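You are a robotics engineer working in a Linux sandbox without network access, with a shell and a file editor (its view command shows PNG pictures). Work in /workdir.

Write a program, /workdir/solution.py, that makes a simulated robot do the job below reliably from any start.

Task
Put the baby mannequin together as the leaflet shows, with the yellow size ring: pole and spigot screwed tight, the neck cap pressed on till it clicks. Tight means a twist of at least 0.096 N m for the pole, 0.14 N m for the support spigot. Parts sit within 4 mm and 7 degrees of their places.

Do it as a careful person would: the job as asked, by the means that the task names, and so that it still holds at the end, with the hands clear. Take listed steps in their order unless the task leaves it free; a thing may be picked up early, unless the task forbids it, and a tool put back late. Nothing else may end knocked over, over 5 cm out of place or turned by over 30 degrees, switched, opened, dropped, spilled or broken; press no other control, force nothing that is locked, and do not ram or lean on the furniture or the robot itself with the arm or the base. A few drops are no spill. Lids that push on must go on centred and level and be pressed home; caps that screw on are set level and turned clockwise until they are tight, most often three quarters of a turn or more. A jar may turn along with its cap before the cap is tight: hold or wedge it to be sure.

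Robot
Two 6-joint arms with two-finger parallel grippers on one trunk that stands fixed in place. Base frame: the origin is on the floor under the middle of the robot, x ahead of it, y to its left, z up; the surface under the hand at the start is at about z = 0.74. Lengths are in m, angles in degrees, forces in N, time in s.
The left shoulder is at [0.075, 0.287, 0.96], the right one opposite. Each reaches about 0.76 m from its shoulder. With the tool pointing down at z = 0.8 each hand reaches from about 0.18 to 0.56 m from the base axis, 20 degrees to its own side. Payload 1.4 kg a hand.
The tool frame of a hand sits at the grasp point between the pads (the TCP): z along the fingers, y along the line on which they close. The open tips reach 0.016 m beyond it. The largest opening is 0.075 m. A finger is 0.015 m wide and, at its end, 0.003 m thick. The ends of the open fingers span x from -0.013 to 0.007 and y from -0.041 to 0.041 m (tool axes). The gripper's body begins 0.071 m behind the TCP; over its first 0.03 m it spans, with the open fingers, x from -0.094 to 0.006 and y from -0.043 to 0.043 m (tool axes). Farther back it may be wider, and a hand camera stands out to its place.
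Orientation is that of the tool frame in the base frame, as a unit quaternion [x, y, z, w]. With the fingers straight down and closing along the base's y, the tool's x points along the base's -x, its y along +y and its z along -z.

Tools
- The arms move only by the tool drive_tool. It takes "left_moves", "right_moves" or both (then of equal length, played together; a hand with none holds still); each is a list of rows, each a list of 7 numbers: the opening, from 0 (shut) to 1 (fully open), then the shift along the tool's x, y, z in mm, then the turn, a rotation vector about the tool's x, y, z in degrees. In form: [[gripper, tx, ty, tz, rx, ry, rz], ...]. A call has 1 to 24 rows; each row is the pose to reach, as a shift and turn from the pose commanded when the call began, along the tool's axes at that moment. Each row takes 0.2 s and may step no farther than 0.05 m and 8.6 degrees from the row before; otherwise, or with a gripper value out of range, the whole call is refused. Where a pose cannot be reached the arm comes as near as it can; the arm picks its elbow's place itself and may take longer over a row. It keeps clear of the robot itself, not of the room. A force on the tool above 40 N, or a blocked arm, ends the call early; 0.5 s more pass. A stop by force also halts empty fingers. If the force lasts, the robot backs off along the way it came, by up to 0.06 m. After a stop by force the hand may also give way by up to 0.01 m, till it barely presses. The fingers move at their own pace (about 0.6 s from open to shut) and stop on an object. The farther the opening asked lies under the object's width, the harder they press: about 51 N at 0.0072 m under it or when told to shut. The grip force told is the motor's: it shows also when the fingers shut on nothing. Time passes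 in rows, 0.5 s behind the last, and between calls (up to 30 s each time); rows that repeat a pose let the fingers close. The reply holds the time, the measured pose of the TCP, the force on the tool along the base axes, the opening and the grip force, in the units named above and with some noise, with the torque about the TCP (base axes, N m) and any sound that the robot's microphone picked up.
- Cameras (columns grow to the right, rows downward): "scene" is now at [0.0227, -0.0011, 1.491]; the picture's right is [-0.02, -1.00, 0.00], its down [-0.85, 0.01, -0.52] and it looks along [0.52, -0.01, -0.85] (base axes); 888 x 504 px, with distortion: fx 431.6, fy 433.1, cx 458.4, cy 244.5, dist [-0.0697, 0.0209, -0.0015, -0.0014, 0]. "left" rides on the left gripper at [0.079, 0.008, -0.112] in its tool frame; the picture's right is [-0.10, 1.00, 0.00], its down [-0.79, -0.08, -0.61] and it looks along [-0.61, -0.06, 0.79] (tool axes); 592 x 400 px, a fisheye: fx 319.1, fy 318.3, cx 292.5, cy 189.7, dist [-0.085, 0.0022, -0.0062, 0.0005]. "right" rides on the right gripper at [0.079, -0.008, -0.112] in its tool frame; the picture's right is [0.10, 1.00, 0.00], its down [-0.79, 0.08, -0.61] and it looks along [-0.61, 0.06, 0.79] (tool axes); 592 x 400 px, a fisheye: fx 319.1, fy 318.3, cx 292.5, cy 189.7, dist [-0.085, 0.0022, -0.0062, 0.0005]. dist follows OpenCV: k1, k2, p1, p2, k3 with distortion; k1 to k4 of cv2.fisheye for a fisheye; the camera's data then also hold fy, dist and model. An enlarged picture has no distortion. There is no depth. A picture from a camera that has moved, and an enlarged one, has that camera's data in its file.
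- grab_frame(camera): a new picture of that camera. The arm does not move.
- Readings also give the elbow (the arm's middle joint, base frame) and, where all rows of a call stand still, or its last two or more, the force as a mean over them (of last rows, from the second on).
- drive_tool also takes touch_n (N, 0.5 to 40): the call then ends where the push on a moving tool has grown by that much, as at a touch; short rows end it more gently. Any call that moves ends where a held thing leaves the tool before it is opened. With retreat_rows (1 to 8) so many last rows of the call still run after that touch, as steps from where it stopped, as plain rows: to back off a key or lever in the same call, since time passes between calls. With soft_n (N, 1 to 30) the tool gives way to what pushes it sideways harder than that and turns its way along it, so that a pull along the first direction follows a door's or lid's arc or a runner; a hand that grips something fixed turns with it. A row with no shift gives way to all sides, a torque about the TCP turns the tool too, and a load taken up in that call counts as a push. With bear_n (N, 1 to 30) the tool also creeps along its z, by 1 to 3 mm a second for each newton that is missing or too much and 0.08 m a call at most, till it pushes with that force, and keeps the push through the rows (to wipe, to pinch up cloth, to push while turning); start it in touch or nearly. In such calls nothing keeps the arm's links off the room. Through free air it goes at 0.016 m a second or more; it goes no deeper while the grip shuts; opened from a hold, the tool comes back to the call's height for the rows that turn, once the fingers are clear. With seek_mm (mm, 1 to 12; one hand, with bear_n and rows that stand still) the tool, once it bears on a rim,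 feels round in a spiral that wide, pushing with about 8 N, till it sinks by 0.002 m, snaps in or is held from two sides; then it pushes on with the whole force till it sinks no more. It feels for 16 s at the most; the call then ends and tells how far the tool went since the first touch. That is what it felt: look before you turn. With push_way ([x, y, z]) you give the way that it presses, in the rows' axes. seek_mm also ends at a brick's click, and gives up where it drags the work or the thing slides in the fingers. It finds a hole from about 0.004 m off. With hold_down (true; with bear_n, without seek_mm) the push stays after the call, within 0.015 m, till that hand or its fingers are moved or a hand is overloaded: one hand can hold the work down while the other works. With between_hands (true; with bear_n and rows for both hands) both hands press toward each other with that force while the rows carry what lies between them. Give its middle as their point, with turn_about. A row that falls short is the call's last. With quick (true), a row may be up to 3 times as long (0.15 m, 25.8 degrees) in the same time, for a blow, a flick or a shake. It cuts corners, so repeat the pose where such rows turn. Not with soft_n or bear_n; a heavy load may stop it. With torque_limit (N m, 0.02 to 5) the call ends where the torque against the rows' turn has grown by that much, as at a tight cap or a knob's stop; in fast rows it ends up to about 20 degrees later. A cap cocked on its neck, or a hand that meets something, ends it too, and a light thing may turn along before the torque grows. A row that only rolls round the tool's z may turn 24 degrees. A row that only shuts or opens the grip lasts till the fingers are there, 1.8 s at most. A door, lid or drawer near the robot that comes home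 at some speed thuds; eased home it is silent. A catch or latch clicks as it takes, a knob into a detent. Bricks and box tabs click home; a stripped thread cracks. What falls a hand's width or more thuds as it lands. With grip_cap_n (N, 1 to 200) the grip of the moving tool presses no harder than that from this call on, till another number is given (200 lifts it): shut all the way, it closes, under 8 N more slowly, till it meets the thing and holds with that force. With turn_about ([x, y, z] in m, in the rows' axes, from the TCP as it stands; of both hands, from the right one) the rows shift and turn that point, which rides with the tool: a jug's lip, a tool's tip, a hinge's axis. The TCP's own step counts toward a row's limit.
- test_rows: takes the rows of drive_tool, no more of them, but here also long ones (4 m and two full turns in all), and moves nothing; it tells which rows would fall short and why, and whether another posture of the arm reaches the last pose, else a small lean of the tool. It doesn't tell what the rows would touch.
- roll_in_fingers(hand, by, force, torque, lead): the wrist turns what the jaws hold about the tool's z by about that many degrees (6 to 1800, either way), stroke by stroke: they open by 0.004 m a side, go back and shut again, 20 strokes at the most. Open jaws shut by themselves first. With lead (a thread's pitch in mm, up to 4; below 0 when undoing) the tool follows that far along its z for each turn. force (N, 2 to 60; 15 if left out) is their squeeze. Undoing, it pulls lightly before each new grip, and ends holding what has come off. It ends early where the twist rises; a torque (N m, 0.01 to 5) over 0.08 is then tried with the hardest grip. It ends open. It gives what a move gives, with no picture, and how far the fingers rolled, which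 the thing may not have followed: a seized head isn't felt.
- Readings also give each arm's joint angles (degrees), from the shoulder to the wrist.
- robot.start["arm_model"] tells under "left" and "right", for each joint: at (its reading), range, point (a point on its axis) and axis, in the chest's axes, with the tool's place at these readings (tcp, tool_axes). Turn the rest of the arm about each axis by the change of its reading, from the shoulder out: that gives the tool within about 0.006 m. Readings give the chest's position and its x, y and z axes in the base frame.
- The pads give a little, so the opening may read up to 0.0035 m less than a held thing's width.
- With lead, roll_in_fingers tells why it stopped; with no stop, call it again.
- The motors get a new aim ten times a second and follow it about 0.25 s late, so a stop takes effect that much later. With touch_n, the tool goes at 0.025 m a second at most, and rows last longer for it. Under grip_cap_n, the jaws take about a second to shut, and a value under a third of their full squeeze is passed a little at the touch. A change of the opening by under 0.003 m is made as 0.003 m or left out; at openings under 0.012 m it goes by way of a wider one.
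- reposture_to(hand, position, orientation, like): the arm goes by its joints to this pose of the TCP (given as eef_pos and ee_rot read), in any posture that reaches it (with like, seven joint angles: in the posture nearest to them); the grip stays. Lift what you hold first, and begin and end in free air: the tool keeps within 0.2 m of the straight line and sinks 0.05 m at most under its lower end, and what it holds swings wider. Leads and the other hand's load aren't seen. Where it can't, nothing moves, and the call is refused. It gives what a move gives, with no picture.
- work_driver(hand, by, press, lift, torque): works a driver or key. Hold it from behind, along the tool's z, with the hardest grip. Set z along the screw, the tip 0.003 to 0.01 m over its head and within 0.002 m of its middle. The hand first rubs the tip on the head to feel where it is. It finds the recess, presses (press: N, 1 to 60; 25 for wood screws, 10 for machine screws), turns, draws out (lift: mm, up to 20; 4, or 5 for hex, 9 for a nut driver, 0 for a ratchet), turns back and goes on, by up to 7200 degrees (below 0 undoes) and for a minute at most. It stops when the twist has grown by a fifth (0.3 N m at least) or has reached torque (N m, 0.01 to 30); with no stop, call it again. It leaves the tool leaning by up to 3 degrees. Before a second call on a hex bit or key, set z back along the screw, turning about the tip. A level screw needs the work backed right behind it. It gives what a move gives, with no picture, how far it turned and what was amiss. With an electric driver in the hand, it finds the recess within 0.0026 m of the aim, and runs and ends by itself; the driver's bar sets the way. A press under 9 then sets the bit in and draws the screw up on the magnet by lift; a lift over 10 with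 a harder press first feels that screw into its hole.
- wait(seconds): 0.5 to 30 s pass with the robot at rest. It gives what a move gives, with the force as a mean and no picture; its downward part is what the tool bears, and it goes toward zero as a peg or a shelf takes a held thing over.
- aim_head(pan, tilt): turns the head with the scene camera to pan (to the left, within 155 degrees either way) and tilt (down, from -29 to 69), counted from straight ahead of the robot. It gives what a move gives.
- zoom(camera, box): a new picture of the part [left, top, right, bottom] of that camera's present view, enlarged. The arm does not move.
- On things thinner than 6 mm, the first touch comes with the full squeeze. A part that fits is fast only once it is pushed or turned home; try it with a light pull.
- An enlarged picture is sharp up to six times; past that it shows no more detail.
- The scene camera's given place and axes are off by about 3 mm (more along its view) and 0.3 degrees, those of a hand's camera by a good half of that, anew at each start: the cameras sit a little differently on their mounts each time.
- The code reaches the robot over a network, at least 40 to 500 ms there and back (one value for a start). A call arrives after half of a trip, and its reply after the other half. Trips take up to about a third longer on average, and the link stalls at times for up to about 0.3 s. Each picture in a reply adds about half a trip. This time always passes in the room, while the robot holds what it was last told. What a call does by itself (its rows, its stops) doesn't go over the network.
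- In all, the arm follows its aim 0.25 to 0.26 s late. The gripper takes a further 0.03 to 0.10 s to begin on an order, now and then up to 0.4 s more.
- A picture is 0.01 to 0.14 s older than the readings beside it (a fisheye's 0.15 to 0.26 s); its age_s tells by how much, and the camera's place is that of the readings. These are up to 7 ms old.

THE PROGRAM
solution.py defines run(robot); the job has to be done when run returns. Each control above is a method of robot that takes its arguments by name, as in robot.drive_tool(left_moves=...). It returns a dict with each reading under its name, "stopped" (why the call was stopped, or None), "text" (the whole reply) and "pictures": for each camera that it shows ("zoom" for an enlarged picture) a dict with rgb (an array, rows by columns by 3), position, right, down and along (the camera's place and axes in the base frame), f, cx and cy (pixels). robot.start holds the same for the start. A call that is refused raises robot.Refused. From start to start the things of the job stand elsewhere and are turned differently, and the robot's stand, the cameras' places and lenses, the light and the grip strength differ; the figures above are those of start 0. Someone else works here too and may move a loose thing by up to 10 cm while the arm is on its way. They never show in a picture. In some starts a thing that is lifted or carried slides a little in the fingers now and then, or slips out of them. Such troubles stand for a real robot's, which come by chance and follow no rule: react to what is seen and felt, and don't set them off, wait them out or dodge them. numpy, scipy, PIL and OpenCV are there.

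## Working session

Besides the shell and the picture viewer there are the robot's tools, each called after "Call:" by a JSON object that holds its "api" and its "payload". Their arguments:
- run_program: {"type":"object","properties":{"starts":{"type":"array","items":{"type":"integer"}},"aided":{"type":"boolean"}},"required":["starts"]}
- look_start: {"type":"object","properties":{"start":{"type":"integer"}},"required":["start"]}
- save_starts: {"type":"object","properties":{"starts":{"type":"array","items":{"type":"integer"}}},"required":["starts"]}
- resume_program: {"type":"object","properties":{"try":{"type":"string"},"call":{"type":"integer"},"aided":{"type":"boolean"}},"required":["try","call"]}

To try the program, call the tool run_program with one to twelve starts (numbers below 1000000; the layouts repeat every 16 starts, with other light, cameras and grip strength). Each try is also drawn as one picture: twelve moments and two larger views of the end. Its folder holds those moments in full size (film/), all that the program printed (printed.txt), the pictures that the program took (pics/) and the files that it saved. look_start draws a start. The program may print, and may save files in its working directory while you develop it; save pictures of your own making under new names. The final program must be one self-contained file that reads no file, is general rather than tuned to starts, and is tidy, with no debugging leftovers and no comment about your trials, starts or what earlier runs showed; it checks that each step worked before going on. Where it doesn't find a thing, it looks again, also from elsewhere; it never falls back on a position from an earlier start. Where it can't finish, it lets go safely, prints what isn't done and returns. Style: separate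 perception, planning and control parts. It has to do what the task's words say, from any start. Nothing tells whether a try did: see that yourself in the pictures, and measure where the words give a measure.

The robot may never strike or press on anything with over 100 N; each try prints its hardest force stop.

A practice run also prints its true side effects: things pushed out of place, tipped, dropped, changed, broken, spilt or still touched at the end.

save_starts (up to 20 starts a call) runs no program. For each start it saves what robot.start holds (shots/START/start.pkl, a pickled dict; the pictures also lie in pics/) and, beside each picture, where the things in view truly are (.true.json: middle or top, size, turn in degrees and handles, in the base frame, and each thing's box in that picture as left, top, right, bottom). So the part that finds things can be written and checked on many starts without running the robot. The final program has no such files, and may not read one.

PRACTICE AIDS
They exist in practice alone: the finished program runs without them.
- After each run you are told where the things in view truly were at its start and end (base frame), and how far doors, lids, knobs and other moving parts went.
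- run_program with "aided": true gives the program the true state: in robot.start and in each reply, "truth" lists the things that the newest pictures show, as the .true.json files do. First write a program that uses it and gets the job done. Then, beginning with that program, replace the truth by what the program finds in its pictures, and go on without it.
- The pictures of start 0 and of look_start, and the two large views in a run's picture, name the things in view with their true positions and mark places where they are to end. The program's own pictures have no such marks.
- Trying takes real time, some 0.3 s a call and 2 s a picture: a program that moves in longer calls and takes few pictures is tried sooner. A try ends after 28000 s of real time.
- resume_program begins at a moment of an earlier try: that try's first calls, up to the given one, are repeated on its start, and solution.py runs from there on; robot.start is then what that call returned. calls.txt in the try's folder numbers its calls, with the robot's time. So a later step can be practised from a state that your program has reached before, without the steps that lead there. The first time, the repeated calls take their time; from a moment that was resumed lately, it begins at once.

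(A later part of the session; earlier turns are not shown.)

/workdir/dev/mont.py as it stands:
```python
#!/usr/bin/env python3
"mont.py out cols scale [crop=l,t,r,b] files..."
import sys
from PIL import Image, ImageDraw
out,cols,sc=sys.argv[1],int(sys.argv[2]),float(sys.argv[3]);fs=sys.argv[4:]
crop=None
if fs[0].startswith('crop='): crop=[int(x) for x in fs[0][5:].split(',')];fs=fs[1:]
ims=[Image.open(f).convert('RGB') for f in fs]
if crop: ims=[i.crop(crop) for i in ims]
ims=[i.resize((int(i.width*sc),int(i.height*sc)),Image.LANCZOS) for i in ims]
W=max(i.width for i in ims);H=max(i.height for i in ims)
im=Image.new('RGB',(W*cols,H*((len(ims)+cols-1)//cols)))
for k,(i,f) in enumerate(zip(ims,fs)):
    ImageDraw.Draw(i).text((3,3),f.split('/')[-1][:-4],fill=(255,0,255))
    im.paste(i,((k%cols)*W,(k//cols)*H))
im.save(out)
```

```bash
cd /workdir && cat src/46_find.py src/47_cell.py
```

```text
# ======================================================================================
# Perception: finding the things
# ======================================================================================

# For each material, the range of warmth, brightness and greenness in which it shows, the table's being zero.
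LOOKS = np.array([[(-0.15, 0.14), (-1.3, 0.6), (-0.1, 0.1)], [(0.41, 0.68), (-0.8, 0.9), (-0.04, 0.12)],
                  [(0.93, 1.8), (-1.2, 0.5), (-0.12, 0.14)], [(0.7, 2.6), (-1.2, 0.8), (0.17, 0.9)],
                  [(-1.2, -0.21), (-1.6, 0.2), (-0.25, 0.02)], [(0.7, 1.0), (-0.7, 0.6), (-0.04, 0.15)],
                  [(0.15, 0.42), (-3, -0.15), (-0.08, 0.05)], [(0.14, 0.41), (-1.3, 1.2), (-0.06, 0.05)],
                  [(0.27, 0.48), (-0.3, 0.9), (-0.05, 0.05)], [(9, 9), (9, 9), (9, 9)]], np.float32)
BLUR = np.array([0.07, 0.25, 0.04], np.float32)
# How far glare widens these ranges downward and upward.
GLARE = np.array([(0.2, 0, 0), (0, 0, 0.1)], np.float32)
# How well a spot counts as explained by each material, whatever it looks like.
CREDIT = np.array([0, 0.4, 0.4, 0.4, 0.4, 0.4, 0.4, 0.6, 0.9, 0.75])


def disc(cells):
    return cv2.getStructuringElement(cv2.MORPH_ELLIPSE, (int(cells) | 1,) * 2)


class Table:
    """A map of the table's top: how far in from its edge each spot is, and where clutter lies."""
    CELL, SIZE, CORNER = 0.004, (350, 500), np.array([0.0, -1.0])

    def __init__(self, view):
        spots = np.moveaxis(np.indices(self.SIZE), 0, -1) * self.CELL + self.CORNER
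        self.points = np.dstack([spots, np.full(self.SIZE, TABLE_Z)])
        tones = view.sample(view.project(self.points))[..., :3]
        middle = (np.abs(spots - (0.55, 0)) < (0.2, 0.45)).all(-1)
        plain = (np.abs(tones - np.median(tones[middle], 0)) < (0.13, 0.7, 0.06)).all(-1).astype(np.uint8)
        _, patches, sizes, _ = cv2.connectedComponentsWithStats(cv2.morphologyEx(plain, cv2.MORPH_OPEN, disc(7)))
        large = (patches > 0) & (sizes[patches, cv2.CC_STAT_AREA] * self.CELL ** 2 > 0.008)
        top = cv2.fillConvexPoly(np.zeros_like(plain), cv2.convexHull(cv2.findNonZero(large.astype(np.uint8))), 1)
        self.inside = self.CELL * np.subtract(*(cv2.distanceTransform(m, cv2.DIST_L2, 5) for m in (top, 1 - top)))
        self.clutter = np.zeros(self.SIZE, bool)

    def index(self, points):
        cells = ((points[..., :2] - self.CORNER) / self.CELL).round().astype(int)
        return tuple(np.moveaxis(cells.clip(0, np.array(self.SIZE) - 1), -1, 0))

    def mark_clutter(self, evidence):
        """Takes for clutter the unknown patches in a view that are wider than any small part."""
        spots, shown = evidence.spots(self.points)
        strange = shown & np.isinf(evidence.depth[spots]) & (evidence.likeness[spots, TABLE] < 0.4)
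        cores = cv2.erode((strange | (self.inside < 0.01)).astype(np.uint8), disc(0.1 / self.CELL))
        self.clutter = cv2.dilate(cores & (self.inside > 0.02), disc(0.13 / self.CELL)) > 0

    def relief(self, bodies, highest=0.02):
        """The height of the table and of the things on it, as far as these are flat."""
        heights = np.full(self.SIZE, TABLE_Z)
        for body in bodies:
            if body.name in FLAT or highest > 0.02:
                points = apply(body.world(), cloud(body.shape))
                points = points[points[:, 2] < TABLE_Z + highest]
                np.maximum.at(heights, self.index(points), points[:, 2])
        return heights

    def unknown_heights(self):
        """How high things of unknown shape may reach: on the clutter and beside the table."""
        beside = (self.inside < 0.02) & (self.points[..., 0] > self.points[self.inside > 0, 0].min() + 0.09)
        return np.where(beside & (self.inside < -0.01), TABLE_Z + 0.12, (self.clutter | beside) * (TABLE_Z + 0.04))

    def spare(self, bodies):
        """How far each spot is from these things, from the clutter and from the edge."""
        free = (self.relief(bodies, 1.0) == TABLE_Z) & ~self.clutter
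        return np.minimum(self.CELL * cv2.distanceTransform(free.astype(np.uint8), cv2.DIST_L2, 5), self.inside + 0.01)

    def hideouts(self, search):
        """Points of the table where a thing may lie that a search has not found."""
        unknown = (self.inside > 0.01) & ~self.clutter & (self.relief(search.known, 1.0) == TABLE_Z)
        for evidence in search.evidence:
            spots, shown = evidence.spots(self.points)
            unknown &= ~(shown & np.isinf(evidence.depth[spots]) & (evidence.likeness[spots, TABLE] > 0.6))
        unknown = cv2.erode((unknown & (self.points[..., 0] < 0.78)).astype(np.uint8), disc(3)) > 0
        return self.points[unknown] + UP * 0.01


class Evidence:
    """What each spot of a view looks like, and how well the things known so far explain it."""

    def __init__(self, view, table, known):
        self.view, self.eye, self.step = view, view.eye(), max(2, int(view.f[0] / 450))
        self.size = view.size // self.step
        whole = view.tones[:self.size[1] * self.step, :self.size[0] * self.step]
        tones = cv2.resize(whole, self.size.tolist(), interpolation=cv2.INTER_AREA).reshape(-1, 4)
        pixels = np.indices(self.size[::-1])[::-1].reshape(2, -1).T * self.step + (self.step - 1) / 2
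        self.rays = view.rays(pixels)
        self.ground = self.eye + self.rays * ((TABLE_Z - self.eye[2]) / np.minimum(self.rays[:, 2:], -1e-3))
        cells = table.index(self.ground)
        self.on_table = (table.inside[cells] > 0.006) & ~table.clutter[cells] & view.shows(pixels)
        self.depth, self.material = np.full(len(pixels), np.inf), np.where(self.on_table, TABLE, OTHER)
        for body in view.screens + list(known):
            self.add(body)
        bare = tones[self.material == TABLE, :3] if (self.material == TABLE).any() else tones[:, :3]
        glare, tones = tones[:, 3:], tones[:, :3] - np.median(bare, 0)
        self.likeness = np.stack([(np.minimum(tones - low + glare * GLARE[0], high - tones + glare * GLARE[1])
                                   / BLUR + 0.5).clip(0, 1).prod(1) for low, high in LOOKS.transpose(0, 2, 1)], 1)

    def add(self, body):
        back = inv(body.world())
        depth, face = body.shape.cast(apply(back, self.eye), self.rays @ back[:3, :3].T)
        nearer = depth < self.depth
        self.depth[nearer], self.material[nearer] = depth[nearer], body.shape.material[face[nearer]]

    def spots(self, points):
        pixels = self.view.project(points)
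        shown = self.view.shows(pixels, self.step)
        column, row = np.moveaxis((pixels * shown[..., None] + 0.5).astype(int) // self.step, -1, 0)
        return row * self.size[0] + column, shown

    def surplus(self, spots, material):
        """How much better a material would explain these spots than what is thought to be there."""
        present = self.material[spots]
        return self.likeness[spots, material] - np.maximum(self.likeness[spots, present], CREDIT[present])

    def weigh(self, points, areas, material):
        """For each set of points, the area by which they explain the view better, and the area that shows."""
        (spots, shown), depth = self.spots(points), norm(points - self.eye)
        areas = (((self.eye - points) * areas).sum(-1) / depth).clip(0) * (shown & (depth < self.depth[spots]))
        return (areas * self.surplus(spots, material)).sum(1), areas.sum(1)


@functools.cache
def sample_of(shape, count=220):
    """Points on the outside of a shape, their areas as vectors, and their materials; the shape shows an area of 1."""
    points, faces = shape.surface(count)
    seen = np.zeros(count, bool)
    for way in unit(np.array(list(itertools.product((-1, 0.1, 1), repeat=3)))):
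        eye = shape.centre + way
        seen |= shape.cast(eye, unit(points - eye))[0] > norm(points - eye) - 1e-4
    return points[seen], shape.normals[faces[seen]] * 4 / seen.sum(), shape.material[faces[seen]]


class Search:
    """Looks in some views for things that the known ones do not explain."""

    def __init__(self, views, table, known):
        self.views, self.table, self.known = views, table, list(known)
        self.evidence = [Evidence(view, table, known) for view in views]
        self.random = np.random.default_rng(len(views))

    def weigh(self, shape, T):
        if len(T) > 200:
            return np.concatenate([self.weigh(shape, part) for part in np.array_split(T, len(T) // 200 + 1)], 1)
        points, areas, material = sample_of(shape)
        points, areas = (a @ np.swapaxes(T[:, :3, :3], 1, 2) for a in (points, areas))
        return np.sum([e.weigh(points + T[:, None, :3, 3], areas, material) for e in self.evidence], 0)

    def _settle(self, shape, R, middles, relief, eyes):
        """Poses with these axes that slide along their lines of sight till they rest on something."""
        spokes = (sample_of(shape)[0] - shape.centre).astype(np.float32) @ np.swapaxes(R, 1, 2).astype(np.float32)
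        for _ in range(2):
            points = middles[:, None].astype(np.float32) + spokes
            clearance = (points[..., 2] - relief[self.table.index(points)]).min(1)
            middles = middles - (middles - eyes) * (clearance / (middles - eyes)[:, 2])[:, None]
        return poses(R, middles - R @ shape.centre)

    def _seeds(self, shape, count):
        """Points at table level, and the eyes that see the shape's main colour there."""
        material, rows = np.bincount(shape.material, shape.areas).argmax(), []
        for e in self.evidence:
            spots = np.flatnonzero(e.on_table & (e.ground[:, 0] < 0.95))
            spots = spots[e.surplus(spots, material) > 0.45]
            rows.append(np.c_[e.ground[spots], np.tile(e.eye, (len(spots), 1))])
        rows = np.concatenate(rows)
        return np.hsplit(self.random.choice(rows, count) if len(rows) else rows, 2)

    def _likelihood(self, name, T):
        """How likely a thing is to rest in these poses: the lower, the likelier, and on the table only."""
        middles = T[:, :3, :3] @ SHAPES[name].centre + T[:, :3, 3]
        raised = (middles[:, 2] - apply(RESTS[name][0], SHAPES[name].centre)[2]).clip(0) / SHAPES[name].radius
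        return (self.table.inside[self.table.index(middles)] > -0.008) / (1 + 0.25 * raised)

    @staticmethod
    def _distinct(name, T, worth, count, apart):
        """The best poses, but none that differs little from a better one, and not all at one place."""
        shape, ways, R = SHAPES[name], SYMMETRY.get(name, 0), T[:, :3, :3]
        facing = R[:, :, 0] if ways == 1 else (R[:, :, 0, None] * R[:, None, :, 0]).reshape(-1, 9) * (ways > 0)
        marks = np.c_[(R @ shape.centre + T[:, :3, 3]) / shape.radius, R[:, :, 2], facing]
        worth, keep = worth.copy(), []
        while worth.max() > 0 and len(keep) < count:
            keep.append(worth.argmax())
            gaps = marks - marks[keep[-1]]
            worth *= (norm(gaps) > apart) * np.where(norm(gaps[:, :3]) < 1.5, 1 - 1.2 / count, 1)
        return keep

    def guesses(self, name, tilted):
        """The poses that explain the most: as the thing usually rests, or tilted anyhow."""
        shape, random = SHAPES[name], self.random
        relief = cv2.erode(self.table.relief(self.known), disc(3))
        middles, eyes = self._seeds(shape, 3000 if tilted else 1500)
        middles = middles + random.normal(0, 0.5 * shape.radius, middles.shape) * random.random((len(middles), 1)) * (1, 1, 0)
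        rests = random.choice(np.array(RESTS[name])[:, :3, :3], len(middles))
        R = rotations(UP, random.uniform(0, 2 * np.pi, len(middles))) @ rests
        if tilted and len(R):
            R[::2] = Rotation.random(len(R[::2]), random).as_matrix()
        T, worth = np.zeros((0, 4, 4)), np.zeros(0)
        for size, count in zip(np.geomspace(1, 0.05, 20), np.geomspace(200, 30, 20)):
            if not len(R):
                return []
            tries = self._settle(shape, R, middles, relief, eyes)
            T, worth = np.r_[T, tries], np.r_[worth, self.weigh(shape, tries)[0] * self._likelihood(name, tries)]
            keep = self._distinct(name, T, worth, count, (0.2 if tilted else 0.03) + size / 2)
            T, worth, eyes, copies = T[keep], worth[keep], self.evidence[0].eye, np.repeat(T[keep], 6, 0)
            turns = random.normal(0, 0.4 * size, (len(copies), 3)) * (tilted, tilted, 1)
            R = rotations(EX, turns[:, 0]) @ rotations(EY, turns[:, 1]) @ rotations(UP, turns[:, 2]) @ copies[:, :3, :3]
            middles = copies[:, :3, :3] @ shape.centre + copies[:, :3, 3]
            middles[:, :2] += random.normal(0, 0.3 * size * shape.radius, (len(R), 2))
        keep = self._distinct(name, T, worth, *((12, 0.5) if tilted else (6, 0.06)))
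        return [T[k] for k in keep if worth[k] > 0.4 * worth.max()]

    def judge(self, name, T, tilted):
        """Fits a guess to the edges: how good it then is, and the thing."""
        body = Body(name, SHAPES[name], T)
        if tilted:
            body.loosen((4, 4, 2), 8)
        else:
            body.T[2, 3] = TABLE_Z
            body.loosen((8, 8, 0.2), (0.1, 0.1, 10))
        fit = Fit(self.views, [body], [Prior(body, body.spread)], self.known, max(4 * MM, 0.12 * body.shape.radius), 70)
        body.surface()
        body.spread = fit.spread_of(body) + body.slack() / 16
        gain, shown = self.weigh(body.shape, body.T[None])[:, 0] + 1e-9
        mark(body, fit.support()[0], gain / shown, shown)
        sure = fit.support()[0] * (gain > 0.2 * shown) * (gain > (0.3 * min(len(self.views), 3) if tilted else 0.06))
        return sure ** 2 * gain / shown ** 0.5 * self._likelihood(name, body.T[None])[0], sure, gain, body

    def gather(self, names, least=0.55):
        """Finds a thing for each name, the surest first, and gives the names that are left."""
        names, anyhow = list(names), False
        while names:
            offers, left = [], len(names)
            for name in dict.fromkeys(names):
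                tilted = anyhow or name in LYING
                offers += [self.judge(name, T, tilted) for T in self.guesses(name, tilted)]
            passed = set()
            for _, sure, gain, body in sorted(offers, key=lambda offer: -offer[0]):
                if sure > least and body.name in names and body.name not in passed:
                    passed.add(body.name)
                    if self.weigh(body.shape, body.T[None])[0, 0] > 0.75 * gain:
                        names.remove(body.name)
                        self.add(body)
            if len(names) == left and (anyhow or set(names) <= set(LYING)):
                break
            anyhow = len(names) == left
        return names

    def add(self, body):
        self.known.append(body)
        for evidence in self.evidence:
            evidence.add(body)

# ======================================================================================
# Perception: keeping track of the hands and the things
# ======================================================================================

class Sighting:
    """A fit of some things, what is joined to them, and hands to some views. Only adopting it changes them."""

    def __init__(self, cell, views, sought, hands, reach, doubt=0, in_hand=1.5 * MM):
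        self.hands, self.loose = hands, [b for b in cell.things if any(b in cell.family(body) for body in sought)]
        marks = [b for b in cell.marks() if hands and b not in self.loose]
        self.priors = [hand.prior() for hand in hands]
        self.priors += [Prior(body, body.spread + doubt ** 2 * body.slack()) for body in self.loose]
        self.fit = Fit(views, self.loose + marks, self.priors, cell.things, reach, in_hand=in_hand)
        self.credits = {body: self.fit.credit(body) for body in [*sought, *[None] * bool(hands)]}
        self.denied = any(credit < (0.32 if body and cell.holder_of(body) else 0.4)
                          for body, credit in self.credits.items())
        report(cell, views, sought, hands, self, doubt)
        self.poses = {prior.frame: prior.frame.T for prior in self.priors}
        for prior in self.priors:
            prior.frame.T = prior.T

    def versus(self, other, lead=0.05):
        """This sighting, unless the other is clearly better."""
        return other if sum(other.credits.values()) > sum(self.credits.values()) + lead else self

    def adopt(self, anyhow=False):
        """Moves the things to where the fit has them, unless the views deny that they are there."""
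        if self.denied and not anyhow:
            return False
        for frame, T in self.poses.items():
            frame.T = T
        for hand, prior in zip(self.hands, self.priors):
            hand.learn(prior, self.fit.spread_of(hand.tool))
        for body in self.loose:
            body.surface()
            body.spread = self.fit.spread_of(body) + body.slack() / 36
        return True


class Cell:
    """The robot, its cameras, and what is known about the things before it."""

    WORKPLACE = np.array(list(itertools.product((0.24, 0.85), (-0.58, 0.7), (TABLE_Z, 0.88))))
    LARGE = ("hip", "waist", "chest", "foot", "holder", "board")
    SMALL = ("arm", "arm", "neck", "cap", "yellow", "blue", "cover", "spigot", "pole")

    def __init__(self, robot):
        self.robot = robot
        self.hands = [Hand(name, robot.start) for name in HANDS]
        self.things, self.doubted = [], set()
        self.head = self.table = None
        self.clicks = 0
        self.lenses = {name: View(picture) for name, picture in robot.start["pictures"].items()}

    def call(self, control, **arguments):
        try:
            reply = getattr(self.robot, control)(**arguments)
        except self.robot.Refused as refusal:
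            raise Trouble(f"{control} was refused: {refusal}") from refusal
        for hand in self.hands:
            hand.read(reply)
        self.clicks += "click" in reply["text"] or "snap" in reply["text"]
        return reply

    def named(self, name):
        return [body for body in self.things if body.name == name]

    def mounted(self, name):
        return [body for body in self.named(name) if body.chain()[-1] in self.named("foot")]

    def family(self, body):
        return [b for b in self.things if b.chain()[-1] is body.chain()[-1]]

    def missing(self):
        return list((Counter(self.LARGE + self.SMALL) - Counter(b.name for b in self.things)).elements())

    def forget(self, body):
        self.things = [b for b in self.things if b is not body]
        for hand in self.hands:
            hand.load = None if hand.load is body else hand.load

    def other(self, hand):
        return self.hands[1 - self.hands.index(hand)]

    def holder_of(self, body):
        return next((hand for hand in self.hands if hand.tool in body.chain()), None)

    def marks(self):
        """The things that stand firm at well-known places."""
        return [b for b in self.things if b.name not in LYING + ("leaflet",) and not self.holder_of(b)]

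    def view(self, hand=None, point=None, span=None):
        """A picture by a hand's camera or the head's; enlarged if a point and its span are given."""
        camera = hand.name if hand else "scene"
        lens = self.lenses[camera]
        lens.T, lens.parent = (hand.mount, hand.tool) if hand else (np.eye(4), self.head)
        if point is None:
            picture = self.robot.grab_frame(camera=camera)["pictures"][camera]
        else:
            half = np.clip(span / 2 * lens.f[0] / norm(point - lens.eye()), 42, 150)
            half = half * (np.ones(2) if hand else lens.size / lens.size[1])
            middle = np.clip(lens.project(point), half, lens.size - half)
            frame = np.r_[middle - half, middle + half].astype(int).tolist()
            picture = self.robot.zoom(camera=camera, box=frame)["pictures"]["zoom"]
        view = View(picture, lens.T, lens.parent)
        view.screens = [body for h in self.hands for body in h.bodies()
                        if not (h is hand and (body is h.camera or body.name == "link"))]
        return view

    def views_of(self, body, hand):
        views = [self.view(hand), self.view(None, body.middle(), 2.5 * body.shape.radius + 0.05)]
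        if hand.load is body and body.shape.radius < 0.05:
            views.append(self.view(hand, body.middle(), 0.08))
        return views

    def overview(self, f=1400.0):
        """A sharp view of the whole workplace by the head's camera."""
        view = self.view()
        pixels = view.project(self.WORKPLACE)
        size = (0.93 * view.size * view.f[0] / f).astype(int)
        low, high = np.maximum(pixels.min(0), 0), np.minimum(pixels.max(0), view.size) - size
        corners = [np.linspace(a, b, int((b - a) / (0.85 * n)) + 2).astype(int) for a, b, n in zip(low, high, size)]
        boxes = [np.r_[corner, corner + size].tolist() for corner in itertools.product(*corners)]
        view.sharpen(self.WORKPLACE, [self.robot.zoom(camera="scene", box=b)["pictures"]["zoom"] for b in boxes], f)
        return view

    def survey(self):
        """Maps the table, finds the things on it, and from their sizes how the head's camera sits."""
        self.head = Frame(View.told(self.robot.grab_frame(camera="scene")["pictures"]["scene"]))
        plain, view = self.view(), self.overview()
        self.table = Table(plain)
        search = Search([plain], self.table, [])
        search.gather(["leaflet"], 0.3)
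        search = Search([view], self.table, search.known)
        search.gather(self.LARGE, 0.35)
        self.things = search.known
        marks = self.marks()
        for body in marks:
            body.loosen((10, 10, 0.05), (0.02, 0.02, 3))
        priors = [Prior(self.head, np.r_[4 * MM, 4 * MM, 8 * MM, np.full(3, 0.35 * DEG)])]
        Fit([view], marks, priors + [Prior(b, b.spread) for b in marks], self.things, 4 * MM)
        for body in marks:
            body.spread = body.slack() / 16
        self.table.mark_clutter(Evidence(view, self.table, self.things))
        self.seek([view])
        return view.freeze()

    def seek(self, views):
        """Finds those of the missing things that the views show; gives the spots where the rest may lie."""
        search = Search(views, self.table, self.things)
        search.gather(self.missing())
        note("  seek", len(views), [truth(self, b) for b in search.known[len(self.things):]])
        self.things = search.known
        return self.table.hideouts(search)

    def sight(self, views, sought, hands, reach):
        """Fits the things near their places, and where that is not convincing, farther off too."""
        best, far = Sighting(self, views, sought, hands, reach), reach + 9 * MM
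        for body in [hand.load for hand in self.hands if hand.load in sought]:
            if best.credits[body] < 0.7:
                best = best.versus(Sighting(self, views, sought, hands, reach, 1, in_hand=reach))
            if best.credits[body] < 0.6:
                best = best.versus(self.slid(views, body, sought, hands, reach))
            if best.credits[body] < 0.45:
                best = best.versus(Sighting(self, views, sought, hands, far, 3, in_hand=far))
            if best.credits[body] < 0.75 and body.name == "pole":
                with body.supposed(body.parent, best.poses[body] @ END_FOR_END):
                    best = best.versus(Sighting(self, views, sought, hands, reach, 1, in_hand=reach), 0.1)
        if min(best.credits.values()) < 0.45:
            best = best.versus(Sighting(self, views, sought, hands, far, 3))
        return best

    def slid(self, views, body, sought, hands, reach):
        """The sighting of a part that has slid down in the fingers or swung in them."""
        offers, tool = [], body.parent
        down, own = unit(-tool.T[2, :3] * (1, 0, 1)), [view for view in views if view.parent is tool]
        for length, swung in itertools.product(np.arange(0, 21, 4) * MM, np.array([0, -11, 11]) * DEG):
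            with body.supposed(tool, shift(down * length) @ turn(EY * swung) @ body.T):
                share, amount = Fit(own, [body], [Prior(body, body.leeway(2, 4))], self.things, 3 * MM, 90).support()
                offers.append((share * min(amount / 20, 1) - length, body.T))
        with body.supposed(tool, max(offers, key=lambda offer: offer[0])[1]):
            return Sighting(self, views, sought, hands, reach, 1)

    def clings(self, body, hand, places, view):
        """Tells whether a part that was let go has come along with the hand, at one of these poses in the tool's frame."""
        needed = max(Sighting(self, [view], [body], (), 5 * MM).credits[body] + 0.2, 0.6)
        for T in places if needed < 0.8 else ():
            with body.supposed(hand.tool, T):
                if Sighting(self, [view], [body], (), 4 * MM, 1, in_hand=4 * MM).credits[body] > needed:
                    return True
        return False

    def observe(self, views, sought, hands=(), reach=5 * MM):
        """Takes in what the views show of some things and hands; changes nothing if the things are not there."""
        return self.sight(views, sought, hands, reach).adopt()

    def confirm(self, views, sought, hands=(), reach=5 * MM):
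        if not self.observe(views, sought, hands, reach):
            self.doubted.update(body for body in sought if body.parent is None and body.name in JOINTS)
            raise Trouble(f"the {' or the '.join(body.name for body in sought)} is not where it was")

    def align(self, views, body, host, places, hand):
        """Tells whether the views show a part in one of these poses on a host, or just above or below it."""
        root, before = host.chain()[-1], (body.parent, body.T, body.spread)
        free, bound = self.sight(views, [body, root], [hand], 5 * MM), []
        for T in places:
            body.parent, body.T = host, T
            body.spread = 2 * body.slack() + body.leeway((0, 0, 3), (0, 0, 1))
            bound.append(Sighting(self, views, [body, root], [hand], 4 * MM))
        best = max(bound, key=lambda sighting: sighting.fit.credit(body))
        note("  align", free.fit.credit(body), [sighting.fit.credit(body) for sighting in bound])
        if best.fit.credit(body) > max(0.8 * free.fit.credit(body), 0.27):
            return best.adopt(True)
        body.parent, body.T, body.spread = before
        free.adopt()
        return False

    def strays(self, view):
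        """The things on the table that a view does not show at their places."""
        return [body for body in self.things if body.parent is None and body.name != "leaflet"
                and (body in self.doubted or not self.observe([view], [body], reach=4 * MM))]

    def fallen(self, view):
        """Takes off the mannequin each part that a view shows on the table instead of on it."""
        for body in [b for b in self.things if isinstance(b.parent, Body)]:
            if body in self.things and Sighting(self, [view], [body], (), 4 * MM).denied:
                others = [b for b in self.things if body not in b.chain()]
                if not Search([view], self.table, self.things).gather([body.name], 0.6):
                    self.things = others

    def trace(self, root, views):
        """Follows a thing that carries others to where it has been shoved."""
        family, before = self.family(root), root.T
        search = Search(views, self.table, [b for b in self.things if b not in family])
        moves = poses(np.eye(3), np.mgrid[-0.14:0.14:0.007, -0.14:0.14:0.007, 0:1].reshape(3, -1).T)
        worth = sum(search.weigh(b.shape, moves @ b.world())[0] * b.shape.areas.sum() for b in family)
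        root.T = moves[worth.argmax()] @ before
        root.unsettle(3)
        if not self.observe(views, [root], reach=10 * MM):
            root.T = before

    def reconsider(self, body, views):
        """Searches anew for a thing whose outline misleads; tells whether it lies much otherwise than thought."""
        search, T = Search(views, self.table, [b for b in self.things if b is not body]), body.world()
        guesses = [T, T @ turn(EX * np.pi, body.shape.centre)] + search.guesses(body.name, True)
        offers = [search.judge(body.name, guess, True) for guess in guesses]
        worth, sure, _, best = max(offers, key=lambda offer: offer[0])
        axes = (0, 2) if body.name in SYMMETRY else (2,)
        same = [offer[0] for offer in offers if norm(offer[3].middle() - body.middle()) < 4 * MM
                and all(angle(offer[3].T[:3, k], T[:3, k]) < 12 * DEG for k in axes)]
        note("  reconsider", [round(o[0], 2) for o in offers], sure, same, truth(self, body), truth(self, best))
        if sure > 0.5 and worth > 1.12 * max(same, default=0):
            body.T, body.spread = best.T, best.spread
            return True
        return False

    def locate(self, hand):
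        """Finds where a hand truly is from its camera's view of the things, and gives that view."""
        view, marks, prior = self.view(hand), self.marks(), hand.prior()
        Fit([view], marks, [prior], self.things, float(np.clip(2.5 * hand.doubt(), 4 * MM, 40 * MM)), 60)
        fit = Fit([view], marks, [prior], self.things, 3 * MM, 100)
        share, amount = fit.support()
        note("  locate", hand.name, share, amount, prior.miss() * 1e3)
        if share < 0.55 or amount < 60:
            hand.tool.T = prior.T
        else:
            hand.learn(prior, fit.spread_of(hand.tool))
        return view.freeze()

    def find_mount(self, hand):
        """Finds how the camera sits on the hand from its view of the fingers."""
        view = self.view(hand)
        view.screens = [hand.palm]
        fit = Fit([view], hand.fingers, [Prior(view, np.repeat([1.7 * MM, 0.17 * DEG], 3))], (), 6 * MM, 200)
        if fit.support()[0] > 0.55:
            hand.mount = view.T
        return fit.support()[0] > 0.55
```

```bash
cd /workdir; ls runs/039_start117/ | tail -40 | tr '\n' ' '; ls runs/039_start117/pics | wc -l; cat dev/lib.py
```

```text
0360_spigot.jpg 0368_spigot.jpg 0378_blue.jpg 0378_blue_wide.jpg 0391_blue.jpg 0391_blue_wide.jpg 0574_.jpg 0575_spigot.jpg 0575_spigot_wide.jpg 0578_.jpg 0579_spigot.jpg 0579_spigot_wide.jpg calls.txt film film.png log.pkl out.txt pics printed.txt solution.py start.pkl state_0040_cover1.pkl state_0112_pole1.pkl state_0254_yellow1.pkl state_0308_spigot1.pkl state_0369_trouble.pkl state_0371_spigot1.pkl state_0412_spigot1.pkl state_0412_trouble.pkl state_0456_spigot1.pkl state_0456_trouble.pkl state_0503_spigot1.pkl state_0503_trouble.pkl state_0551_spigot1.pkl state_0551_trouble.pkl state_0579_trouble.pkl state_0581_spigot1.pkl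 state_0621_spigot1.pkl state_0621_trouble.pkl state_0665_trouble.pkl 700
import glob,os,pickle,json,time,sys
import numpy as np
from PIL import Image
np.set_printoptions(precision=3,suppress=True,linewidth=170)
for _f in sorted(glob.glob('/workdir/src/*.py')): exec(compile(open(_f).read(),_f,'exec'))
def loadpic(path):
    p=json.load(open(path[:-4]+'.json'));p={k:(np.array(v) if isinstance(v,list) else v) for k,v in p.items()}
    p['rgb']=np.array(Image.open(path).convert('RGB'));return p
def mkview(p,*a):
    v=View(p,*a);v.rgb=p['rgb'];return v
def draw(view,bodies,fit=None,scale=1,crop=None,scenery=()):
    img=cv2.resize(view.rgb,None,fx=scale,fy=scale,interpolation=cv2.INTER_CUBIC);allp=[]
    for b in bodies:
        es=[e for e in fit.edges if e.view is view and e.body is b] if fit else [Edges(view,b,list(bodies)+list(scenery),.002,300)]
        for e in es:
            if not e.count: continue
            P=view.project(apply(b.world(),e.local));allp.append(P);fo=e.found if fit else np.ones(len(P))
            for p,f in zip(P,fo): cv2.circle(img,tuple(int(x) for x in ((p+.5)*scale-.5)*16),14,(0,255,0) if f>.4 else (255,0,0),-1,cv2.LINE_AA,4)
    if crop and allp:
        P=np.concatenate(allp);c=(P.min(0)+P.max(0))/2*scale
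        img=cv2.getRectSubPix(img,crop,(float(int(c[0])),float(int(c[1]))))
    return img
def grid(imgs,cols,path='/tmp/a.png'):
    W=max(i.shape[1] for i in imgs);H=max(i.shape[0] for i in imgs)
    im=Image.new('RGB',(W*cols,H*((len(imgs)+cols-1)//cols)))
    for k,i in enumerate(imgs): im.paste(Image.fromarray(i),((k%cols)*W,(k//cols)*H))
    im.save(path)
NAMES={'mannequin foot':'foot','cover ring':'cover','yellow size ring':'yellow','hip piece':'hip','waist piece':'waist','chest piece':'chest','neck piece':'neck','mannequin arm':'arm','pole':'pole','support spigot':'spigot','neck cap':'cap','peg board':'board','arm holder':'holder','blue size ring':'blue'}
class Fake:
    def __init__(s,start): s.start=start
def note(*a): print(*a)
def layout_truth(s):
    out=[]
    for f in glob.glob(f'/workdir/shots/{s}/pics/*.true.json'):
        d=json.load(open(f))
        for t in (d if isinstance(d,list) else d['things']):
            if t['name'] in NAMES and not any(o['name']==t['name'] and o['centre']==t['centre'] for o in out): out.append(t)
    return out
def fake_cell(s,rng):
    c=Cell(Fake(pickle.load(open(f'/workdir/shots/{s}/start.pkl','rb'))))
    for t in layout_truth(s):
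        n=NAMES[t['name']]
        if n=='arm': rest=RESTS[n][0 if t['tilt']>101 else 6 if t['tilt']<80 else rng.choice([3,9])];yaw=rng.uniform(0,6.3)
        elif n in('pole','spigot'): rest=RESTS[n][0];yaw=rng.uniform(0,6.3)
        else: rest=RESTS[n][0];yaw=t['yaw']*DEG
        c.things.append(Body(n,SHAPES[n],pose(rot(UP*yaw),(*t['centre'][:2],0))@rest))
    return c
SURVEYS={int(d.split('start')[1]):d for d in glob.glob('/workdir/runs/02[89]_start*')}
def load_survey(n):
    s=pickle.load(open(SURVEYS[n]+'/survey.pkl','rb'));s['start']=pickle.load(open(SURVEYS[n]+'/start.pkl','rb'));return s
VOL=np.array(list(itertools.product((.24,.85),(-.58,.7),(.74,.88))))
def scene_view(s):
    v=View(s['frame']['pictures']['scene']);v.sharpen(VOL,[t['pictures']['zoom'] for t in s['tiles']]);v.rgb=rgb_of(v);return v
def err(b,tr):
    ts=[t for t in tr if NAMES[t['name']]==b.name]
    if not ts: return '-'
    t=min(ts,key=lambda t:norm(t['centre']-b.middle()));e=(b.middle()-t['centre'])/MM;w=SYMMETRY.get(b.name,0)
    return f"e{norm(e[:2]):.0f},{e[2]:.0f} t{np.degrees(angle(b.world()[:3,2],UP))-t['tilt']:.0f}"+(f" y{np.degrees(wrap(yaw_of(b.world())-t['yaw']*DEG,2*np.pi/w)):.0f}" if w else '')
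def offline_cell(s):
    c=Cell(Fake(s['start']))
    for h in c.hands: h.read(s['parked'])
    v=scene_view(s);v.screens=[Body(b.name,b.shape,b.world()) for h in c.hands for b in h.bodies()];return c,v
def rgb_of(v):
    w,b,g=cv2.split(v.tones)[:3];m=b-g/3;return (np.exp(cv2.merge([m+w/2,m+g,m-w/2]))-10).clip(0,255).astype(np.uint8)
class Replay:
    def __init__(s,d): s.d=d;s.start=d['start'];s.pic={'scene':d['frame']}
    def grab_frame(s,camera): return s.pic[camera]
def offline_survey(n,hands=True):
    s=load_survey(n);r=Replay(s);c=Cell(r)
    for h in c.hands: h.read(s['parked'])
    def overview():
        v=c.view();v.sharpen(c.WORKPLACE,[t['pictures']['zoom'] for t in s['tiles']]);v.rgb=rgb_of(v);return v
    c.overview=overview;views=[c.survey()];c.first=list(c.things)
    if hands:
        for h in c.hands:
            mounted=False
            for name,reading,f in s['hands']:
                if name!=h.name: continue
                for x in c.hands: x.read(reading)
                r.pic[name]=f;mounted=mounted or c.find_mount(h);v=c.locate(h)
                if v: v.rgb=f['pictures'][name]['rgb'];views.append(v)
            for x in c.hands: x.read(s['parked'])
    return c,views
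def brief(bodies,tr,every=False):
    msg=''
    for b in bodies:
        e=err(b,tr);nums=[abs(float(x)) for x in __import__('re').findall(r'-?\d+',e)]
        if every or b.name in LYING or b.marks[0]<.6 or b.marks[1]<.4 or (nums and (nums[0]>12 or max(nums[1:])>3)): msg+=f' | {b.name} {" ".join(str(int(100*m)) for m in b.marks)} {e}'
    return msg+f' ({len(bodies)})'
def known_cell(L):
    things,table,hands,head=pickle.load(open(f'/workdir/dev/known/{L}.pkl','rb'));s=load_survey(32+L);c=Cell(Fake(s['start']))
    c.things=[Body(n,SHAPES[n],T) for n,T in things];c.head=Frame(head);c.table=t=Table.__new__(Table);vars(t).update(table)
    t.points=np.dstack([np.moveaxis(np.indices(t.SIZE),0,-1)*t.CELL+t.CORNER,np.full(t.SIZE,TABLE_Z)])
    for b in c.things: b.surface()
    for h,(e,m) in zip(c.hands,hands): h.errors,h.mount=e,m;h.read(s['parked'])
    return c
_h=open('/workdir/dev/harness.py').read()
exec(_h[_h.index('def truth('):_h.index('def finish(')])
def report(*a): pass
class Quiet:
    n=0;truth=None;time=0;Refused=Exception
    def __init__(s,start): s.start=start
Fake.truth=Replay.truth=None
def state(path):
    path=glob.glob('/workdir/runs/'+path+'*.pkl')[0]
    job=Assembly(Quiet(pickle.load(open(os.path.dirname(path)+'/start.pkl','rb'))));restore(job,pickle.load(open(path,'rb')));return job
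def corpus(pat='*'):
    return [s for f in sorted(glob.glob(f'/workdir/dev/corpus/{pat}.pkl')) for s in pickle.load(open(f,'rb'))]
_starts={}
def snap_cell(s):
    if s['run'] not in _starts: _starts[s['run']]=pickle.load(open(f"/workdir/runs/{s['run']}/start.pkl",'rb'))
    c=Cell(Quiet(_starts[s['run']]));c.head=Frame(s['head']);c.things=[Body(n,SHAPES[n],T) for n,T,*_ in s['things']]
    fr={h.name:h.tool for h in c.hands};fr.update(dict(enumerate(c.things)));fr['head']=c.head
    for b,(_,_,sp,par) in zip(c.things,s['things']): b.spread=sp.copy();b.parent=fr.get(par)
    for h,(v,load) in zip(c.hands,s['hands']):
        vars(h).update({k:(float(x) if k=='width' else x.copy()) for k,x in v.items()});h.load=fr.get(load);h._place()
    views=[]
    for f,T,par in s['views']:
        v=mkview(loadpic(f),T,fr[par]);hand=next((h for h in c.hands if h.name==par),None)
        v.screens=[b for h in c.hands for b in h.bodies() if not(h is hand and (b is h.camera or b.name=='link'))];views.append(v)
    return c,views,[c.things[i] for i in s['sought']],[h for h in c.hands if h.name in s['with_hands']]
```

```bash
cd /workdir && python dev/mont.py /tmp/a.png 1 1.0 runs/039_start117/0575_spigot.jpg runs/039_start117/0378_blue.jpg
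```

```text
(no output)
```

View /tmp/a.png

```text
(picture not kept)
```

```bash
cd /workdir; cat src/15_parts.py src/16_rests.py; ls runs/039_start117/pics | sed -n '300,330p' | tr '\n' ' '; cat dev/harvest.py
```

```text
def ring(material, sections, sides=32):
    return loft(material, sections + sections[:1], sides)


def torso(sections):
    return rod(CREAM, sections, sides=48, power=2.4)


def tenon(z):
    return block(WOOD, [(25, 14, z), (25, 14, z + 19.7), (22.1, 11.1, z + 24)])


def slots(x, top):
    """The two upright T-slots on opposite sides, their back faces at a distance x."""
    walls = []
    for at in (np.eye(4), turn(UP * np.pi)):
        walls += [box(STEEL, (x - 3, x), (-14, 14), (top - 35, top), at),
                  box(STEEL, (x, x + 7.9), (-14, 14), (top - 35, top - 31), at)]
        for side in (1, -1):
            walls += [box(STEEL, (x, x + 7.9), sorted((side * 8.5, side * 14)), (top - 31, top), at),
                      box(STEEL, (x + 5, x + 7.9), sorted((side * 4.5, side * 8.5)), (top - 31, top), at)]
    return walls


# The sections of a mannequin arm: offset from the tab's face, half length, half width, height.
LIMB = np.array([(59.8, 15.5, 16.9, -106.5), (55.2, 18.9, 19.8, -89), (41.9, 22.3, 23.2, -39.4),
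                 (31.4, 24.2, 25.2, -1), (29.1, 22.5, 23.9, 17.5), (25.1, 17.2, 20.1, 30.2),
                 (18.6, 9, 11.7, 38.7)])


def limb():
    material, rings = rod(CREAM, LIMB[:, 1:].tolist(), sides=24)
    rings[:, :, 0] += np.r_[LIMB[0, 0], LIMB[:, 0], LIMB[-1, 0]][:, None] * MM
    return material, rings


def stud(z, top):
    return rod(STEEL, [(3.9, z), (3.9, top - 1.6), (3.05, top)], sides=16)


SHAPES = {
    "foot": Shape(rod(BLACK, [(85, 0), (85, 8.5), (83.8, 10)], sides=64),
                  rod(STEEL, [(11.8, 10), (11.8, 22)]), stud(22, 33)),
    "cover": Shape(ring(STEEL, [(12.5, 0), (27, 0), (27, 9), (20, 9), (20, 12), (12.5, 12)], 40)),
    "pole": Shape(loft(STEEL, [(0, 14), (4.2, 14), (4.2, 0), (9, 0), (9, 55), (0, 55)]), stud(55, 66)),
    "yellow": Shape(ring(YELLOW, [(9.5, 0), (17, 0), (17, 18), (9.5, 18)])),
    "blue": Shape(ring(BLUE, [(9.5, 0), (17, 0), (17, 18), (9.5, 18)])),
    "spigot": Shape(loft(BLACK, [(0, 12), (4.2, 12), (4.2, 0), (13.55, 0), (13.55, 19.8), (0, 19.8)]),
                    rod(STEEL, [(10, 19.8), (10, 49.6), (7.05, 53.7)])),
    "hip": Shape(torso([(77.7, 55.3, 62), (78.3, 58.1, 79.5), (75.3, 59.3, 110.3)]), tenon(110.3),
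                 *[rod(CREAM, [(28.9, 32.8, 0), (31.4, 44.3, 62)], at=shift(EX * side * 47 * MM))
                   for side in (1, -1)]),
    "waist": Shape(torso([(75.1, 59, 0), (74.7, 60.1, 25), (73.4, 59.2, 50), (72.3, 57.3, 70.3)]),
                   tenon(70.3)),
    "chest": Shape(torso([(72.2, 57.2, 0), (73.3, 55.4, 29), (74.4, 50.3, 60), (74.1, 43.2, 82.4),
                          (69.4, 38.2, 95.4), (38.9, 28.1, 115.3)]),
                   rod(WOOD, [(14.9, 115.3), (14.9, 132.8), (12.1, 137)]), *slots(75.3, 85)),
    "arm": Shape(limb(), box(STEEL, (0, 3), (-7.4, 7.4), (0, 27))),
    "neck": Shape(rod(CREAM, [(27.15, 0), (27, 34)], sides=40),
                  rod(STEEL, [(5.9, 34), (5.9, 41), (4.5, 43)], sides=20)),
    "cap": Shape(rod(WOOD, [(27.6, 0), (27.6, 10)], sides=40),
                 rod(WOOD, [(11.8, 10), (6.8, 13.8), (11.1, 18), (11.1, 25), (9.1, 26.7)], sides=24)),
    "board": Shape(box(BOARD, (-70, 70), (-30, 30), (0, 11.2)),
                   *[rod(BOARD, [(3.8, 11.2), (3.8, 23), (2.8, 24)], sides=16, at=shift(EX * side * 38 * MM))
                     for side in (1, -1)]),
    "holder": Shape(box(BLACK, (-60, 60), (-45, 45), (0, 6.3)),
                    box(BLACK, (-11.4, 11.4), (-13.2, 13.2), (6.3, 148.6)), *slots(16, 155)),
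    "leaflet": Shape(box(PAPER, (0, 3), (-213, 213), (2, 306), turn(EY * 31 * DEG)),
                     box(PAPER, (0, 190), (-213, 213), (0, 3))),
}

MASSES = {"foot": 1.35, "cover": 0.05, "pole": 0.09, "yellow": 0.015, "blue": 0.015, "spigot": 0.08, "hip": 0.28,
          "waist": 0.15, "chest": 0.38, "arm": 0.05, "neck": 0.03, "cap": 0.02}

# The sections of a finger in the tool frame: z, from x, to x, thickness.
FINGER = np.array([(-54, -60, 12, 18.5), (-40, -42.3, 10.7, 14.4), (-20, -31, 8.7, 8), (0, -18.4, 6.5, 4.8),
                   (13, -7.6, 6.2, 3.2), (16, -4.4, 6.1, 2.3)])


def finger(side):
    """One finger with its gripping face at y = 0."""
    rings = [[(high, t, z), (low, t, z), (low, 0, z), (high, 0, z)] for z, low, high, t in FINGER]
    rings = np.array([[np.mean(rings[0], 0)] * 4, *rings, [np.mean(rings[-1], 0)] * 4]) * MM
    return Shape((BLACK, rings if side > 0 else (rings * [1, -1, 1])[:, ::-1]))


def resting(shape, down):
    """The pose in which a shape lies on the table with this side down, its middle over the origin."""
    R = rot(swing(down, -UP)) if down[2] < 0.999 else rot(EX * np.pi)
    middle = R @ shape.centre
    return pose(R, (-middle[0], -middle[1], TABLE_Z - (shape.corners @ R[2]).min()))


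def lying(shape, roll):
    """The same for a long shape that lies on its side, rolled so far."""
    downs = [heading(roll) * np.cos(a) + UP * np.sin(a) for a in np.arange(-35, 36) * DEG]
    weight = np.average(shape.middles, 0, shape.areas)
    return resting(shape, min(downs, key=lambda down: ((shape.corners - weight) @ down).max()))


RESTS = {name: [resting(SHAPES[name], -UP)] for name in SHAPES}
RESTS.update({name: [lying(SHAPES[name], 0)] for name in ("pole", "spigot")})
RESTS["arm"] = [lying(SHAPES["arm"], roll * DEG) for roll in range(0, 360, 30)]

# In how many ways a thing that is not round looks the same about its z.
SYMMETRY = {"hip": 2, "waist": 2, "chest": 2, "board": 2, "holder": 2, "arm": 1, "leaflet": 1}
# Turned so, the pole looks the same but for its stud.
END_FOR_END = turn(EX * np.pi, UP * 27.5 * MM)
LYING = ("arm", "pole", "spigot")
RINGS = ("cover", "yellow", "blue")
FLAT = ("foot", "holder", "board", "yellow", "blue", "cover")
383_zoom.png 384_zoom.json 384_zoom.png 391_right.json 391_right.png 392_right.json 392_right.png 394_zoom.json 394_zoom.png 396_right.json 396_right.png 397_zoom.json 397_zoom.png 398_zoom.json 398_zoom.png 400_right.json 400_right.png 401_zoom.json 401_zoom.png 407_right.json 407_right.png 408_zoom.json 408_zoom.png 409_zoom.json 409_zoom.png 414_scene.json 414_scene.png 415_zoom.json 415_zoom.png 416_zoom.json 416_zoom.png # replays a run offline with its own code and saves a snapshot before each Cell.sight / align call
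import sys,os,pickle,json,glob,re,numpy as np
from PIL import Image
run=sys.argv[1];D=f'/workdir/runs/{run}';os.makedirs(f'/tmp/h/{run}',exist_ok=True);os.chdir(f'/tmp/h/{run}')
G={};exec(compile(open(D+'/solution.py').read(),'sol','exec'),G);globals().update({k:v for k,v in G.items() if not k.startswith('__') and k not in('run','print')})
LOG={n:(k,a,r) for n,k,a,r in pickle.load(open(D+'/log.pkl','rb'))}
LOOK={}
for l in open(D+'/out.txt'):
    m=re.match(r'\s+@(\d+) look',l)
    if m: LOOK.setdefault(int(m.group(1)),[]).append(l)
class Diverged(Exception): pass
FILES=dict(zip([n for n in LOG if LOG[n][0] in('zoom','grab_frame')],sorted(glob.glob(D+'/pics/*.png'),key=lambda f:int(os.path.basename(f).split('_')[0]))[3:]))
def pic(n):
    f=FILES[n];p={k:(np.array(v) if isinstance(v,list) else v) for k,v in json.load(open(f[:-4]+'.json')).items()}
    p['rgb']=np.array(Image.open(f).convert('RGB'));p['file']=f;return f.split('_')[-1][:-4],p
class Rep:
    Refused=KeyError;truth=None;time=0;t0=0;troubles=-99
    def __init__(s,n): s.n=n;s.start=pickle.load(open(D+'/start.pkl','rb'))
    def __getattr__(s,k):
        def f(**a):
            s.n+=1
            if s.n not in LOG or LOG[s.n][0]!=k: raise Diverged(s.n)
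            r=dict(LOG[s.n][2])
            if k in('zoom','grab_frame'): r['pictures']=dict([pic(s.n)])
            return r
        return f
vi=View.__init__
def init(self,p,*a): vi(self,p,*a);self.file=p.get('file')
View.__init__=init
G['sheet']=lambda *a:None;G['draw']=lambda *a:None;SNAP=[];seen={}
def snapshot(c,views,sought,hands,reach):
    fr={id(h.tool):h.name for h in c.hands};fr.update({id(b):i for i,b in enumerate(c.things)});fr[id(c.head)]='head'
    return dict(run=run,n=c.robot.n,head=c.head.T.copy(),things=[(b.name,b.T.copy(),b.spread.copy(),fr.get(id(b.parent))) for b in c.things],
      hands=[({k:np.copy(getattr(h,k)) for k in('errors','covariance','lash','mount','q','width')},fr.get(id(h.load))) for h in c.hands],
      views=[(v.file,v.T.copy(),fr.get(id(v.parent))) for v in views],sought=[fr[id(b)] for b in sought],with_hands=[h.name for h in hands],reach=reach,caller=[sys._getframe(k).f_code.co_name for k in(2,3,4,5)])
def report(cell,views,sought,hands,sg,scale):
    if hands or sg.denied or scale:
        k=seen[cell.robot.n]=seen.get(cell.robot.n,-1)+1;ls=LOOK.get(cell.robot.n,[])
        if k<len(ls) and SNAP and SNAP[-1]['n']==cell.robot.n and 'truth' not in SNAP[-1]:
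            m=re.findall(r'<(\w+) \[[^\]]*\] y(\S+) t(\d+) err \[([^\]]*)\]',ls[k])
            same=f'all {sg.fit.support()[0]:.2f}' in ls[k]
            if len(m)==len(sought) and same: SNAP[-1]['truth']=[(b.middle()-np.array(x[3].split(),float)*1e-3,float(x[1]),float(x[2])) for b,x in zip(sought,m)]
G['report']=report
s0=Cell.sight
def sight(c,views,sought,hands,reach):
    if hands: SNAP.append(snapshot(c,views,sought,hands,reach))
    return s0(c,views,sought,hands,reach)
Cell.sight=sight
for f in sorted(glob.glob(D+'/state_*.pkl')):
    if 'trouble' in f: continue
    d=pickle.load(open(f,'rb'));r=Rep(d['n']);job=Assembly(r);restore(job,d);name=f.split('_')[-1][:-4];seen[r.n]=99
    for h in job.cell.hands: h.squeeze=0
    try: job.do(name[:-1],int(name[-1]))
    except Trouble:
        try: job.recover()
        except Diverged as e: print(run,name,'diverged in recover',e)
    except Diverged as e: print(run,name,'diverged',d['n'],e)
print(run,len(SNAP),sum('truth' in s for s in SNAP))
pickle.dump([s for s in SNAP if 'truth' in s],open(f'/workdir/dev/corpus/{run}.pkl','wb'))
```

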